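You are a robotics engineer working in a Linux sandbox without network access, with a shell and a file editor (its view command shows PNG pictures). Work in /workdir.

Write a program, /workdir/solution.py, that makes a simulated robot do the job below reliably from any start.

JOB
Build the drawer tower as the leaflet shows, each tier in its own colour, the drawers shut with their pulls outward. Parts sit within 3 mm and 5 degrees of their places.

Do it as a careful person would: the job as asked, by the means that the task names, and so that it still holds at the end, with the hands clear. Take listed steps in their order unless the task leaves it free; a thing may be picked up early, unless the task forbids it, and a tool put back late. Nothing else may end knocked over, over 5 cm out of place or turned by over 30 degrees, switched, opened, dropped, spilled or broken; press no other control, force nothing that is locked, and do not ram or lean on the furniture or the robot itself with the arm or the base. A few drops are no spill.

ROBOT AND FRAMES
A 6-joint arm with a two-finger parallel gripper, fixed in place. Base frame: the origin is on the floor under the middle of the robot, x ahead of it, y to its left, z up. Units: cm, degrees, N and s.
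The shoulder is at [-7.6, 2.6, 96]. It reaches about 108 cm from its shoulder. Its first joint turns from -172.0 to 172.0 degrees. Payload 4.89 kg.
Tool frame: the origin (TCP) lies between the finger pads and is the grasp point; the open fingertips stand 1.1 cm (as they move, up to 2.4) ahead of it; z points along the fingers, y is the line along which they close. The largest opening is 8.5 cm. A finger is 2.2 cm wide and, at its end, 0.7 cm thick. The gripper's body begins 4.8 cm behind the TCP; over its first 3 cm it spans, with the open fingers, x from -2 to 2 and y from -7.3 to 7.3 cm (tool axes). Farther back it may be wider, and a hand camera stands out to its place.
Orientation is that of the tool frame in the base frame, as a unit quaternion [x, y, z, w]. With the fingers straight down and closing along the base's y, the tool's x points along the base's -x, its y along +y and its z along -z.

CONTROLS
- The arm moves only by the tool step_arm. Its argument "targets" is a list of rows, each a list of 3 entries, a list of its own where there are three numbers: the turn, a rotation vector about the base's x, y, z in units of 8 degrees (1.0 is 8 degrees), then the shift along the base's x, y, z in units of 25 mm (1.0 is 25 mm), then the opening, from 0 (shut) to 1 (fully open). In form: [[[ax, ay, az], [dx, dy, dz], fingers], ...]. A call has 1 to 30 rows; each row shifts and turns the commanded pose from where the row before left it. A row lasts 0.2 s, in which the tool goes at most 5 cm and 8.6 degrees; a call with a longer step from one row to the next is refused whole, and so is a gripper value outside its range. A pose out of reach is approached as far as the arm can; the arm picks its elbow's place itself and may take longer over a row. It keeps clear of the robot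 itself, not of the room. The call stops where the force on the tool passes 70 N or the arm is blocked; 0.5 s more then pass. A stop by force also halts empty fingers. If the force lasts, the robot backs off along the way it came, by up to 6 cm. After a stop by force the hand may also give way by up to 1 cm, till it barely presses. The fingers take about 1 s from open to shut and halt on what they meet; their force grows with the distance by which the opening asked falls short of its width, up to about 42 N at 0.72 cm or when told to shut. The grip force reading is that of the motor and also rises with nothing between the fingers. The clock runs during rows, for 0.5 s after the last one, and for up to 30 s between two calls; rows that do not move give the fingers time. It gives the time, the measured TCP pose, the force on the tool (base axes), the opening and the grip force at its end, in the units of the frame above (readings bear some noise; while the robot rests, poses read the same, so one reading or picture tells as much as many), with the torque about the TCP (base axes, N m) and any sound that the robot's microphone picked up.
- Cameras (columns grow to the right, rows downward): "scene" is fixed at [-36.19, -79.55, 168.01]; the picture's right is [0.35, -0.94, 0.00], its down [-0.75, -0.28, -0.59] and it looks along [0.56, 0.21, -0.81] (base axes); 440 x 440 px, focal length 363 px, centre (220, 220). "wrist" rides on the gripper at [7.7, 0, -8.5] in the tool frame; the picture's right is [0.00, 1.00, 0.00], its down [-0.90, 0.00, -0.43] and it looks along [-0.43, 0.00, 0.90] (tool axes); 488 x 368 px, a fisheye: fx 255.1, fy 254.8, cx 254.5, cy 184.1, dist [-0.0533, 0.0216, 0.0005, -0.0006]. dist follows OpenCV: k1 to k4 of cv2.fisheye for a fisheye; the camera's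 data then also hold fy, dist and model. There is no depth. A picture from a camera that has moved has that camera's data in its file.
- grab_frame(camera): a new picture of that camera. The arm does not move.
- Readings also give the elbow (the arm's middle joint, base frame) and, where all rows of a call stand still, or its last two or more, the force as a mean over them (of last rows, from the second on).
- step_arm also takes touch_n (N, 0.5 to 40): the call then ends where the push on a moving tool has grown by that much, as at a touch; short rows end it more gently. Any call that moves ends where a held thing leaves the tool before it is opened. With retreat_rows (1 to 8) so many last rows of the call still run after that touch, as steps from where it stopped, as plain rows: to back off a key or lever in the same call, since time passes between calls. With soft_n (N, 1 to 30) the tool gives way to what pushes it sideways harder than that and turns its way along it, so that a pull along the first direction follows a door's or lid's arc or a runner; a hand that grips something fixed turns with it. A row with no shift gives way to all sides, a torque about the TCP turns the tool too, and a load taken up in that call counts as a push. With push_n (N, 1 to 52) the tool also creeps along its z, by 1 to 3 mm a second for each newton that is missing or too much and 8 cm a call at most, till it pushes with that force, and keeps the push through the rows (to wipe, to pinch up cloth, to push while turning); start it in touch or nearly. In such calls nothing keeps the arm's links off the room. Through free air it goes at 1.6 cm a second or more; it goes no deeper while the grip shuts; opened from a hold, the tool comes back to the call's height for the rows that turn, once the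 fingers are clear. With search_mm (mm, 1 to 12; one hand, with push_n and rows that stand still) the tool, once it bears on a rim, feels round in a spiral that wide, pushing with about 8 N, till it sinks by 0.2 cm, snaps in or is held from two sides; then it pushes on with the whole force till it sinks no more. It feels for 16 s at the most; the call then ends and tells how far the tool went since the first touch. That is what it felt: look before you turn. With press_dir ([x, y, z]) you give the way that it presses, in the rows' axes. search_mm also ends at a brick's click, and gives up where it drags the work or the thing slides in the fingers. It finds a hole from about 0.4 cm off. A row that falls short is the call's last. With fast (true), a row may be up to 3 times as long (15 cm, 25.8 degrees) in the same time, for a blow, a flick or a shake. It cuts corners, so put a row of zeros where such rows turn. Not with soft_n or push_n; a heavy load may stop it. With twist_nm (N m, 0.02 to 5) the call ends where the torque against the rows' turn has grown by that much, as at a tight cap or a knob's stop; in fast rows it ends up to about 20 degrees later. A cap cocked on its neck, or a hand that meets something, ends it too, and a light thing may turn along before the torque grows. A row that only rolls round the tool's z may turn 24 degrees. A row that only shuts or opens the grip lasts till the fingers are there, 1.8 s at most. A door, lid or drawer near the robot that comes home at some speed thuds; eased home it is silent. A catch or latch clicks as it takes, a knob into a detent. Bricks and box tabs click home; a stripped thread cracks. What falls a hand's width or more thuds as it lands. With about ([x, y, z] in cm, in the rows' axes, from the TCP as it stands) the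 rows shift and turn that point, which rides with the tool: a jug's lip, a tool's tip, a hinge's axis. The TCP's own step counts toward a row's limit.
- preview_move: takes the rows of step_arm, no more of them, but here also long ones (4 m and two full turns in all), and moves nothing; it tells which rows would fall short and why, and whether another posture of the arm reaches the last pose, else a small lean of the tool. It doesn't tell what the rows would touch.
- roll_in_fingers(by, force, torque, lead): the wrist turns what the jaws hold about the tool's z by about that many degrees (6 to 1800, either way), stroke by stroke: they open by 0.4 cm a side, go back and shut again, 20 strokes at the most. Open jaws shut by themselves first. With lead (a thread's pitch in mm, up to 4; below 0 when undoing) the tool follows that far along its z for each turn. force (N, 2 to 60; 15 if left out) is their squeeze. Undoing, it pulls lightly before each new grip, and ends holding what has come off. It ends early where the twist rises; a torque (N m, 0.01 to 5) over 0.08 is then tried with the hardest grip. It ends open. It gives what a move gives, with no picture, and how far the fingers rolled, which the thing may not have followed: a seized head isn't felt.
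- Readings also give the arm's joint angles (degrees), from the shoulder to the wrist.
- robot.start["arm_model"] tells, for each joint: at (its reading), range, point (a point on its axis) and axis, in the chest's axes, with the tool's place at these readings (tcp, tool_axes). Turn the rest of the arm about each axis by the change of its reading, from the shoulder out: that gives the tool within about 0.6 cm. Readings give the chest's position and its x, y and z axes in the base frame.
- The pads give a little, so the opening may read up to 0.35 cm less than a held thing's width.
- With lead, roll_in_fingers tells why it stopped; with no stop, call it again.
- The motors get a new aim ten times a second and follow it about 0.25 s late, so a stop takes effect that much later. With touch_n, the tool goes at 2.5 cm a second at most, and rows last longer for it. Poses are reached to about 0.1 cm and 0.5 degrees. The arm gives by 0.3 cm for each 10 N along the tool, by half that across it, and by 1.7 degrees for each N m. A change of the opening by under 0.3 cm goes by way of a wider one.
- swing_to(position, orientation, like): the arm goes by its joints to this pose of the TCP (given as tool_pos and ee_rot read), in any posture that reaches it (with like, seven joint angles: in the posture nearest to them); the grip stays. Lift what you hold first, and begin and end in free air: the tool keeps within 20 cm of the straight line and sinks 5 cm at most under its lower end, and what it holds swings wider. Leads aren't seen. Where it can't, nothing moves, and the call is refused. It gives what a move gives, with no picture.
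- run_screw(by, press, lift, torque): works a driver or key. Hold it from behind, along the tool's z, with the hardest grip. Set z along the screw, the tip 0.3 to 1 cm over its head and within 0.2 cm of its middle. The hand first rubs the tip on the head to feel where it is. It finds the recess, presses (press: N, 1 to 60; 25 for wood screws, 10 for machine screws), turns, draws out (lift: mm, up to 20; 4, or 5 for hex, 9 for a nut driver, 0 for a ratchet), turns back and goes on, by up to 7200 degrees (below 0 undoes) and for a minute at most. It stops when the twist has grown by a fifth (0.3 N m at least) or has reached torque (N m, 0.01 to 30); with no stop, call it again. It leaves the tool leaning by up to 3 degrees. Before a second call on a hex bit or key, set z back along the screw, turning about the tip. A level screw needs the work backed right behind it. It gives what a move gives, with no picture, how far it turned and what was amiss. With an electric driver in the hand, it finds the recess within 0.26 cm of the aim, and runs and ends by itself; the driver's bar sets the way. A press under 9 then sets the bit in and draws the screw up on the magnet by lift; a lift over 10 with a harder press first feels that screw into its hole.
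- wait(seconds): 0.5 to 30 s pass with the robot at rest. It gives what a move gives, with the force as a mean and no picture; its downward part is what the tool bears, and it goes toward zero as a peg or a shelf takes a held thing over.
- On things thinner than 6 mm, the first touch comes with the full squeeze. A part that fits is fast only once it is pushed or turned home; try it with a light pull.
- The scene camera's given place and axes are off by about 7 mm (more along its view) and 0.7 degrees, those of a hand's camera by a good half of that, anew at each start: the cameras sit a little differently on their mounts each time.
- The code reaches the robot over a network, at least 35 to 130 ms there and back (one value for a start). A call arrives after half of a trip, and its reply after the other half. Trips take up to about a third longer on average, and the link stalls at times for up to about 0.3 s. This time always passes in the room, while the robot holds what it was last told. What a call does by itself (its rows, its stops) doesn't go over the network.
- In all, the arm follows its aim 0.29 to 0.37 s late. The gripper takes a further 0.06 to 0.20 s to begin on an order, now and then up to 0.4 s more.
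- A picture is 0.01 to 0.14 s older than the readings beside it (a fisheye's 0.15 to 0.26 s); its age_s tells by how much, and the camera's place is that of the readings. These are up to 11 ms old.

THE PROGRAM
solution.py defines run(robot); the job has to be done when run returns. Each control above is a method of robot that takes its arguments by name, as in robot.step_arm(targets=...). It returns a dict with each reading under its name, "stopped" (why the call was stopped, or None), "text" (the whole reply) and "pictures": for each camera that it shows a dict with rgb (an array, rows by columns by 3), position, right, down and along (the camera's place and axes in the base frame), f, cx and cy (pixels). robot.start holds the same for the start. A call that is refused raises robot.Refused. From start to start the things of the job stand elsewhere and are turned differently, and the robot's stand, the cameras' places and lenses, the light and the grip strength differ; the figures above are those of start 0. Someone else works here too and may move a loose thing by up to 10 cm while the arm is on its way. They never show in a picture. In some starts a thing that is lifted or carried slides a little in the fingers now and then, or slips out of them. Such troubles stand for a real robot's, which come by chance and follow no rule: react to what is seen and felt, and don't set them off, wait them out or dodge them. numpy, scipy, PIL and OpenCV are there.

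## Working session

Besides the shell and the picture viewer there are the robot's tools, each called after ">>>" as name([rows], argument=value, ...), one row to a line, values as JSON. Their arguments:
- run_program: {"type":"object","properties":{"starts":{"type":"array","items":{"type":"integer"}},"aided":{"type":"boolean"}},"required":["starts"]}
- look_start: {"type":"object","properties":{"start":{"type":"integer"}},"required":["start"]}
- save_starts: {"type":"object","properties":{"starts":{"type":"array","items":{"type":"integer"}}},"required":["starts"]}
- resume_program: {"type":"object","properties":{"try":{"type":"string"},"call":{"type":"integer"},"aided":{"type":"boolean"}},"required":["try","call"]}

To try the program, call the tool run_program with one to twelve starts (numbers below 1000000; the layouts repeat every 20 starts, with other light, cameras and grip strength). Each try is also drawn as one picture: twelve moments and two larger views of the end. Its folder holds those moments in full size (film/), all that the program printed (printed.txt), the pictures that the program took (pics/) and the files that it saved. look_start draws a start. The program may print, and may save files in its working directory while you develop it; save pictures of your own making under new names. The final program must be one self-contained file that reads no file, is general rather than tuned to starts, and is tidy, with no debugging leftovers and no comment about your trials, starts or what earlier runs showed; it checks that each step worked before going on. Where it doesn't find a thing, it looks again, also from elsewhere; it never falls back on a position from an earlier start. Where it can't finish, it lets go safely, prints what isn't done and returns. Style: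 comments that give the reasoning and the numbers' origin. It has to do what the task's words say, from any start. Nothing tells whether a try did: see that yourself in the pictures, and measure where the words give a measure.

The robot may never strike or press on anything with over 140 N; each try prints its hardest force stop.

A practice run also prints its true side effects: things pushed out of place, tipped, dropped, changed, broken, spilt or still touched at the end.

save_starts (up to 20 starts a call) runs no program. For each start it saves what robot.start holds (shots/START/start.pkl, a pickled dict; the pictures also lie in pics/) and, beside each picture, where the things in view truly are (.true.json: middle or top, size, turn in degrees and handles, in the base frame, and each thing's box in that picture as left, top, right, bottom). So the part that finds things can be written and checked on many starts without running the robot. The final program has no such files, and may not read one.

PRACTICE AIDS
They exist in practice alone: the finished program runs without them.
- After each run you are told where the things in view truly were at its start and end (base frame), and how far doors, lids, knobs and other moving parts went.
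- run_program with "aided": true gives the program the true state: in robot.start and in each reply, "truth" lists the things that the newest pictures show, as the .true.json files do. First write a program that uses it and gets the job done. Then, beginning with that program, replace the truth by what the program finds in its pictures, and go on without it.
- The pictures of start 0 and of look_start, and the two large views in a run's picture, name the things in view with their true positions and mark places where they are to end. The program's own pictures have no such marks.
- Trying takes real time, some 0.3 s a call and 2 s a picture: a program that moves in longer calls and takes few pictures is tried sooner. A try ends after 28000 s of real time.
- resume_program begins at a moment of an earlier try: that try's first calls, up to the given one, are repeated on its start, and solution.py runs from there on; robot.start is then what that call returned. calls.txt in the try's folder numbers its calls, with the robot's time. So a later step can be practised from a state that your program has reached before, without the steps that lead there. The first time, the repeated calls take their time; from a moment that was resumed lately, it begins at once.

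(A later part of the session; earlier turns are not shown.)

View /workdir/v/b.png

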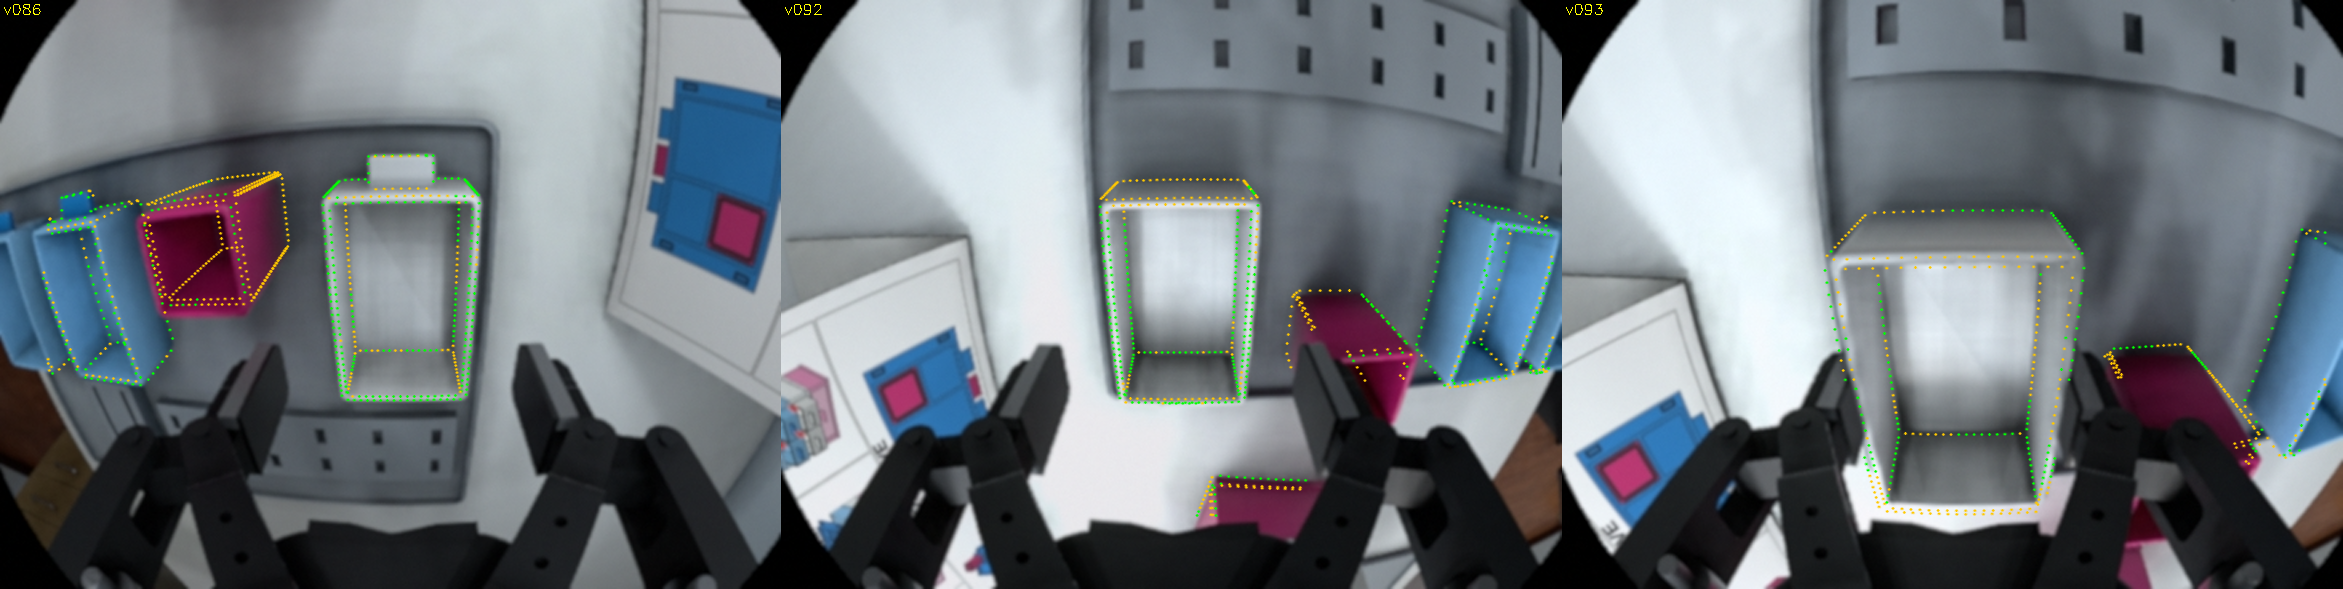

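```bash
cd /workdir && ls && wc -l src/*.py
```

```text
__pycache__
build.sh
dev
g.py
mont.py
old
pics
res.sh
runs
shots
solution.py
src
st
st2
start0
tab.py
v
     4 src/05_log.py
   126 src/10_geometry.py
   161 src/20_shapes.py
   105 src/30_robot_model.py
   394 src/40_vision.py
   242 src/50_finding.py
   105 src/55_paths.py
   112 src/60_arm.py
    83 src/65_grips.py
   278 src/70_surveyor.py
   124 src/75_planner.py
   420 src/80_builder.py
    12 src/90_run.py
  2166 total
```

```bash
cd /workdir && cat src/80_builder.py
```

```text
# ---------------------------------------------------------------------------
# Handling the parts.
# ---------------------------------------------------------------------------

class Builder(Planner):
    def pick(self, part, grip):
        arm = self.arm
        # A part that has been found at the same place again and again is there, even if it shows poorly from close by.
        expected, enough = part.pose, max(0.42, BORNE_OUT - 0.06 * len(self.failed))
        self.failed.append(grip)
        arm.set_fingers(max(grip.open, PEEP))
        self.go(self.hover_over(part, grip))
        if not self.refit(part, [self.look()], enough) or abs(between(expected, part.pose)[5]) > 10:
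            raise Trouble(f"the {part} does not stand as it was last seen")
        arm.set_fingers(grip.open)
        above = shift(z=-2.5) @ self.hover_over(part, grip)
        arm.line(above, rest=1)
        arm.settle(above, within=0.1)
        way = between(arm.pose, part.pose @ grip.taking)[2]
        if not arm.line(shift(z=way) @ arm.aim, stride=0.5, rest=1, touch_n=5):
            arm.line(shift(z=5) @ arm.aim)
            raise Trouble(f"the fingers met something on their way down to the {part}")
        self.close_on(part, grip)
        self.failed.clear()
        self.loose.remove(part)
        self.vacated.append(part.at(part.pose))
        if part.kind not in RACKED:
            self.measure_held(resting=True)
        arm.line(shift(z=LIFT[part.kind]) @ arm.aim, stride=1.0, rest=2)
        log("  lifted", arm.gap, arm.force, arm.reply["time"])
        self.measure_held()

    def close_on(self, part, grip, tipped=True):
        """The fingers centre the part and square it to themselves; in their own plane it stays as it was."""
        arm = self.arm
        off = untwist(inverse(arm.pose) @ part.pose @ (grip.taking if tipped else grip.tool))
        arm.set_fingers(0)
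        arm.follow([], 2)
        log("  gripped", arm.gap, arm.reply["finger_force"], arm.force, off)
        if abs(arm.gap - grip.width) > min(0.4, grip.width / 2):
            arm.set_fingers(grip.open)
            raise Trouble(f"the fingers did not close on the {part}")
        self.in_hand = self.as_taken = twist(off * (1, 0, 1, 0, 1, 0)) @ inverse(grip.tool)
        self.held, self.grip, arm.holding = part, grip, grip.width

    def release(self):
        arm, part = self.arm, self.held
        part.pose = arm.pose @ self.in_hand
        self.held = None
        arm.set_fingers(self.grip.width + LET_GO)
        arm.follow([], 1)
        return part

    def rise_from(self, part):
        """Straight up out of the part, to where it can be seen between the fingers."""
        arm = self.arm
        rise = between(arm.pose, self.hover_over(part, self.grip))[2] + 1
        arm.line(shift(z=min(rise, HEADROOM)) @ arm.aim, stride=1.0)
        arm.set_fingers(WIDEST if self.paths.room(arm.pose, WIDEST, self.things()) > 0.8 else arm.opening)
        arm.follow([], 1)
        return self.look()

    def lower(self, depth, force):
        """Down by up to this much. True if the push has grown by `force` before that."""
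        return not self.arm.line(shift(z=-depth) @ self.arm.aim, stride=0.2 if depth < 2.5 else 0.35, touch_n=force)

    def set_down(self, goal):
        """Put the held part on the table or a tray, by feel."""
        self.go(shift(z=3) @ goal @ inverse(self.in_hand))
        self.measure_held()
        self.arm.line(shift(z=TRAY + 0.7) @ goal @ inverse(self.in_hand), stride=0.5, touch_n=4)
        self.lower(TRAY + 1.5, 2.5)
        part = self.release()
        part.pose = levelled(part.at(shift(*part.pose[:3, 3]) @ turn(z=yaw_of(part.pose))))
        self.loose.append(part)
        if not self.refit(part, [self.rise_from(part)]):
            raise Trouble(f"the {part} does not stand where it was put")

    # --- From above ---

    def vantages(self, over, parts):
        """A held plate hides what is under it. These poses beside `over` leave most of the parts in view."""
        points = np.vstack([carry(part.pose, part.shape.points[::3]) for part in parts])

        def worth(tool):
            seen = self.held_view.imagined_from(tool).visible(points, [self.held.at(tool @ self.in_hand)])
            return seen.mean() - length(between(over, tool)) / 100
        return sorted((shift(x, y, 1) @ over for x, y in itertools.product(range(-12, 13, 3), repeat=2)), key=worth)[:-12:-1]

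    def sight(self, place):
        """Bring the held part near its place and measure both in one picture, so that the camera's errors cancel."""
        kind = self.held.kind
        # A side would come within 1 mm of the back wall, so it keeps outboard while it is below its top.
        outboard = shift(0.6 * np.sign(place[0, 3]) if kind == "side" else 0)
        over = shift(z=LEAD_IN[kind] + 1.5) @ self.datum(kind, place) @ outboard @ place @ inverse(self.in_hand)
        hovers = self.vantages(over, self.tier_at(place)[1:]) if kind in ("deck", "top") else []
        self.go(next((hover for hover in hovers if self.way_to(hover)), over))
        goal = self.datum(kind, place, [self.measure_held()]) @ place
        if kind in ("side", "deck", "top"):     # else they end at the back of their play, which adds up over six joints
            goal = shift(*-0.05 * self.tower[:3, 1]) @ goal
        if hovers:
            self.arm.line(shift(z=LEAD_IN[kind] + 3) @ goal @ inverse(self.in_hand), stride=2.0, rest=2)
            self.measure_held()
        return goal

    def square_up(self, goal):
        """Stand a side that has slid on its tabs, just beside their slots, and grip it anew."""
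        arm, part, beside = self.arm, self.held, goal @ shift(0, 0.7, LEAD_IN["side"])
        arm.line(shift(z=0.7) @ beside @ inverse(self.in_hand), stride=0.3, rest=1, touch_n=3)
        if self.lower(1.8, 2.5):
            standing = untwist(inverse(beside) @ arm.pose @ self.in_hand)
            log("  stood", standing)
            part.pose = beside @ shift(y=standing[1])
            arm.set_fingers(self.grip.width + 0.5)      # so little that it cannot fall over
            arm.line(part.pose @ self.grip.tool, stride=0.3, rest=2, touch_n=4)
            self.close_on(part, self.grip, tipped=False)
        arm.line(shift(z=0.6) @ arm.aim, stride=0.5, rest=2)
        self.measure_held()
        if self.slid:       # a slide that is only imagined would make it seem home when it stands on its tabs
            self.in_hand = self.as_taken

    def back_off(self, ready):
        """Up from what the held part has met, to see whether that has moved it in the fingers."""
        self.arm.line(shift(z=max(0, between(self.arm.pose, ready)[2]) + 0.7) @ self.arm.aim, stride=0.5, rest=2)
        self.measure_held()

    def feel_in(self, goal):
        """Lower the held part to this pose. If it meets something on the way, raise it again and say False."""
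        arm, depth, home = self.arm, LEAD_IN[self.held.kind], goal @ inverse(self.in_hand)
        target = ready = shift(z=depth + 0.3) @ home
        for _ in range(3 * arm.line(ready, stride=0.5, rest=1, touch_n=4)):
            arm.settle(target)
            self.lower(between(home, arm.pose)[2] + 0.8, 4)
            log("  seat", untwist(inverse(goal) @ arm.pose @ self.in_hand), arm.gap)
            if between(home, arm.pose)[2] < depth / 2:
                return True
            # The joints lag unevenly as they start, so it may have strayed. It now barely presses and can be slid over.
            target = shift(z=between(ready, arm.pose)[2] + 0.03) @ ready
            if length(between(arm.pose, target)[:2]) < 0.06:
                break
        self.back_off(ready)
        return False

    def ease_in(self, goal):
        """The same for the wide drawer, which has only 1 mm to spare on each side.

        It dips its left edge between the sides and moves over to the left one, which leaves room for the right
        edge. It comes down 7 mm ahead of the back wall, and is slid back just above the floor.
        """
        arm = self.arm
        way = [goal @ shift(x, y, z) @ turn(y=roll) @ inverse(self.in_hand) for x, y, z, roll in (
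            (0.13, -0.7, WALL + 0.7, -3), (0.13, -0.7, WALL, -3), (-0.17, -0.7, WALL, -3), (-0.17, -0.7, WALL - 0.7, 0),
            (0, -0.7, WALL - 1.2, 0), (0, -0.7, 0.6, 0), (0, 0, 0.6, 0))]
        for pose in way:
            if not arm.line(pose, stride=0.3, rest=1, touch_n=3):
                log("  seat", untwist(inverse(goal) @ arm.pose @ self.in_hand), arm.gap)
                self.back_off(way[0])
                return False
            arm.settle(pose, 0.07, 0.1)
            log("  eased", untwist(inverse(goal) @ arm.pose @ self.in_hand), arm.force)
        self.lower(1.2, 3)
        log("  seat", untwist(inverse(goal) @ arm.pose @ self.in_hand), arm.gap)
        return True

    def insert(self, approach):
        """Put the held part into the pose that `approach` brings it over, and let go. The tabs' chamfers
        catch an error of 1.5 mm, so where it does not go in, places that far around are tried."""
        kind = self.held.kind
        for radius, angles in ((0.15, (90, 270, 0, 180)), (0.2, (45, 225, 135, 315)), (0.32, range(0, 360, 45))):
            goal = approach()
            for count, aside in enumerate([(0, 0), (0, 0), *(radius * turn(z=angle)[:2, 0] for angle in angles)]):
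                if kind == "side" and (count == 2 or self.slid):
                    self.square_up(goal)
                if (self.ease_in if kind == "wide drawer" else self.feel_in)(goal @ shift(*aside)):
                    part = self.release()
                    part.pose = goal
                    return part
        raise Trouble(f"the {self.held} does not go in")

    def seat(self, place):
        part = self.insert(lambda: self.sight(place))
        part.place = place
        self.built.append(part)
        self.check_built(part, [self.rise_from(part)])

    def lay_down(self, goal):
        def approach():
            self.go(shift(z=LEAD_IN[self.held.kind] + 1.5) @ goal @ inverse(self.in_hand))
            self.measure_held()
            return goal

        if self.held.kind not in RACKED:
            return self.set_down(goal)
        self.loose.append(self.insert(approach))
        self.rise_from(self.loose[-1])

    # --- From the front ---

    def thread(self, goal, outward, out):
        """Push the held drawer on till it stands `out` or catches on the tower's front; returns how far it stands out.

        Its back passes the sides' front edges at 9.45 cm and the start of the deck's middle rib at 8.8 cm.
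        Between these it can be eased outward, away from the rib, without catching on the side.
        """
        arm, way, left = self.arm, goal[:3, 1], 10.3
        for _ in range(8):
            early = left > 8.55
            arm.line(shift(*way * (left - (8.3 if early else out))) @ arm.aim, stride=0.15 if early else 0.4, touch_n=2.5)
            left = -untwist(inverse(goal) @ arm.pose @ self.in_hand)[1]
            log("  slid", untwist(inverse(goal) @ arm.pose @ self.in_hand), arm.force)
            if not BALANCED < left < 9.15:
                break
            if left > 8.55:
                arm.line(shift(*outward * 0.09 - way * 0.25) @ arm.aim, stride=0.15, rest=1)
                left += 0.25
        return left

    def slide_in(self, place):
        """Put the held drawer most of the way into its opening, let go, and push it shut."""
        arm = self.arm
        out = self.left_out(self.grip, self.tower @ place, self.things()) or 3.8
        # Right before the tower the hand hides it, so it is measured from farther off.
        goal = self.datum("small drawer", place, self.face_tower(place[2, 3] + 2)) @ place
        way, outward = goal[:3, 1], goal[:3, 0] * np.sign(place[0, 3])
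        self.go(goal @ shift(0, -11, 0.25) @ inverse(self.in_hand))
        # It has about 1 mm to spare on each side, and 2 mm above and below when it is 0.24 cm up.
        for inward, up in ((0.05, 0.27), (0.17, 0.38), (0.05, 0.45), (0.1, 0.12), (-0.08, 0.3), (0.28, 0.3), (0.1, 0.6)):
            self.measure_held()
            ready = shift(*outward * -inward) @ goal @ shift(0, -10.3, up) @ inverse(self.in_hand)
            arm.line(ready, stride=0.5, rest=1)
            arm.settle(ready, upright=0.06)
            left = self.thread(goal, outward, out)
            if left < BALANCED:
                break
            arm.line(shift(*way * (left - 11)) @ arm.aim, stride=0.5, rest=2)
        else:
            raise Trouble(f"the {self.held} catches on the tower")
        arm.line(shift(z=-0.15) @ arm.aim)
        part = self.release()
        part.pose, part.place = goal @ shift(y=-left), place
        self.built.append(part)
        arm.line(shift(*way * -4.5) @ arm.aim, stride=1.0)
        self.shut(part)
        self.check_built(part, self.face_tower(place[2, 3] + 2))

    def shut(self, drawer):
        """Push on the drawer's pull with the shut fingers until it is home."""
        arm, goal, way = self.arm, self.tower @ drawer.place, self.tower[:3, 1]
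        out = -untwist(inverse(goal) @ drawer.pose)[1]
        # The front edge of the fingertips passes 0.4 cm under the pull, which ends 5.97 cm from the middle.
        home = goal @ shift(0, -5.97 + 0.1, 1.88) @ pointing(90, 20) @ shift(1.1, 0, -tip_ahead(0))
        before = shift(*way * -(out + 1.2)) @ home
        if length(between(arm.pose, before)[:3]) > 7:
            self.go(shift(*way * -3) @ before)
        arm.set_fingers(0)
        arm.line(before, stride=1.5, rest=1)
        arm.line(shift(*way * -0.6) @ home, stride=0.4, rest=1, touch_n=3)
        arm.line(shift(*way * (between(arm.pose, home)[:3] @ way)) @ arm.aim, stride=0.1, rest=1, touch_n=2)
        short = between(arm.pose, home)[:3] @ way
        log("  pushed", (arm.stopped or "")[:30], round(short, 2), arm.force)
        drawer.pose = goal @ shift(y=-max(0, short))
        arm.line(shift(*way * -3) @ arm.aim, stride=1.0)

    # --- Checking ---

    def measure_error(self, part, views):
        """How far a built part is off its place (shift and turn), or None if it is not seen there."""
        goal, others = self.datum(part.kind, part.place, views) @ part.place, self.things(part)
        trial = part.at(part.pose)
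        fit([trial], views, others, trial.pose, (0.3, 0.3, 0.1, 1, 1, 2), (0.3, 0.6, 0, 0, 0, 1.5))
        error, score = untwist(inverse(goal) @ trial.pose), support([trial], views, others)
        log("  check", views[0].id, part, round(score, 2), error)
        if score > 0.45 and "drawer" in part.kind:
            part.pose = goal @ twist(error * (1, 1, 0, 0, 0, 1))
        return error if score > 0.45 else None

    def check_built(self, part, views):
        """A part that two looks do not show in its place counts as loose again. Drawers may still stand out."""
        for second in (False, True):
            error = self.measure_error(part, self.face_tower(part.place[2, 3] + 2, 25) + views if second else views)
            if error is not None and (np.abs(error) < (0.3, 5 if "drawer" in part.kind else 0.3, 0.3, 4, 4, 4)).all():
                return
        self.built.remove(part)
        if error is not None:
            part.pose = self.datum(part.kind, part.place) @ part.place @ twist(error)
            self.loose.append(part)
        raise Trouble(f"the {part} is not in its place")

    def inspect(self):
        """Work on the tower may have jarred a drawer, so see that all are shut."""
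        for tier in range(3):
            drawers = [part for part in self.built if "drawer" in part.kind and abs(part.place[2, 3] - floor_of(tier)) < 1]
            for attempt in range(4):
                views = self.face_tower(floor_of(tier) + 2, (0, 25, -25, 0)[attempt])
                errors = [self.measure_error(part, views) for part in drawers]
                # Drawers are pushed to 1 mm, and within 3 mm they count as shut.
                ajar = [part for part, error in zip(drawers, errors) if error is None or error[1] < -0.17]
                if not ajar:
                    break
                for part in ajar:
                    self.shut(part)
            else:
                raise Trouble(f"the {ajar[0]} is not seen to be shut")

    # --- The steps ---

    def site_base(self, base):
        for site in self.tower_sites(base):
            plan = self.plan([base], site, self.can_lower)
            if plan:
                self.pick(*plan[:2])
                self.set_down(site)
                self.loose.remove(base)
                base.place = STEPS[0][2]
                self.built.append(base)
                return
        drawers = [part for part in self.loose if part.kind == "small drawer"]
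        if not drawers:
            raise Trouble("there is no free place for the base")
        self.restage([min(drawers, key=lambda part: length(part.middle[:2] - self.workplace))])

    def restage(self, parts, goal=None):
        """Stand one of the parts in the open: out of the way, or turned so that one grip serves from there to the goal."""
        for spot in self.resting_places(parts[0]):
            if goal is None or self.plan([parts[0].at(spot)], goal, self.can_build, but=parts[:1]):
                plan = self.plan(parts, spot, self.can_lower)
                if plan:
                    self.pick(*plan[:2])
                    return self.lay_down(plan[2])
        raise Trouble(f"the {parts[0]} cannot be reached")

    def add(self, kind, colour, place):
        parts = [part for part in self.loose if (part.kind, part.colour) == (kind, colour)]
        if not parts:
            raise Trouble(f"no {colour} {kind} was found")
        if kind == "base":
            return self.site_base(parts[0])
        goal = self.datum(kind, place) @ place
        plan = self.plan(parts, goal, self.can_build)
        if plan is None:
            return self.restage(parts, goal)
        part, grip, way = plan
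        log("plan", part, round(grip.cost, 1), self.kinematics.joints(part.pose @ grip.taking), self.kinematics.joints(way @ grip.tool))
        self.pick(part, grip)
        (self.slide_in if kind == "small drawer" else self.seat)(place @ inverse(goal) @ way)

    # --- When something has gone wrong ---

    def put_aside(self):
        """Put the held part back into its rack, or down in the open, so that it can be taken anew."""
        for spot in self.resting_places(self.held):
            way = self.way_round(self.held, self.grip, spot, self.can_lower, self.things())
            if way is not None:
                return self.lay_down(way)
        raise Trouble(f"there is nowhere to put the {self.held}")

    def recover(self):
        """Empty the hand and find out anew how things stand."""
        arm, spot = self.arm, self.arm.pose[:3, 3]
        if not arm.holding:
            self.held = None
        if self.paths.room(arm.pose, arm.gap, self.things(), self.load(), arm.joints) < 1:
            arm.line(shift(z=4) @ arm.pose, stride=0.5, touch_n=8)
        if self.held:
            self.put_aside()
        if len(self.built) > 1:
            place = STEPS[min(len(self.built), len(STEPS) - 1)][2]
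            views = self.face_tower(place[2, 3], 25) + self.face_tower(place[2, 3], -25)
            self.measure_built(self.tier_at(place), self.built, views)
        if len(self.built) == 1:    # someone may have moved the bare base
            base = self.built[0]
            if not self.refit(base, self.look_at(base.middle, 26, [0, 30, -30])):
                self.vacated.append(self.built.pop())
                self.look_around(base.middle)
        self.look_around(spot)
        self.search()

    def persist(self, action, mend):
        """Carry out the action; after trouble, mend things and try again."""
        for attempt in range(TRIES):
            try:
                if attempt:
                    mend()
                return action()
            except (Trouble, self.robot.Refused) as trouble:
                print(f"Trouble: {trouble}.")
                log("TROUBLE", trouble, "call", self.robot.n, self.arm.reply["time"])
                note(self, "t%02d%d.st" % (len(self.built), attempt))
        raise Trouble(f"{TRIES} tries in a row failed")

    def build(self):
        if not self.surveyed:
            self.persist(self.take_stock, lambda: None)
        for _ in range(3 * len(STEPS)):     # a part may have to be stood aside first
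            if len(self.built) == len(STEPS):
                note(self, "s18.st")
                return self.persist(self.inspect, lambda: None)
            log("STEP", len(self.built), STEPS[len(self.built)][:2], self.arm.reply["time"], "call", self.robot.n)
            note(self, "s%02d.st" % len(self.built))
            self.persist(lambda: self.add(*STEPS[len(self.built)]), self.recover)
        raise Trouble("the work does not get on")

    def withdraw(self):
        """Lay down what is still held, and take the hand away."""
        arm = self.arm
        if arm.holding:
            spot = next(self.resting_places(self.held), None)
            if spot is not None:
                self.go(shift(*(spot - arm.pose @ self.in_hand)[:2, 3]) @ arm.pose)
            self.lower(arm.pose[2, 3] - TABLE, 3)
            self.release()
            arm.line(shift(z=8) @ arm.aim, stride=1.0)
        self.held = None
        if self.leaflet:
            self.go(shift(*self.kinematics.spot(48, self.ahead, 108)) @ pointing(self.ahead))


TRIES = 7
```

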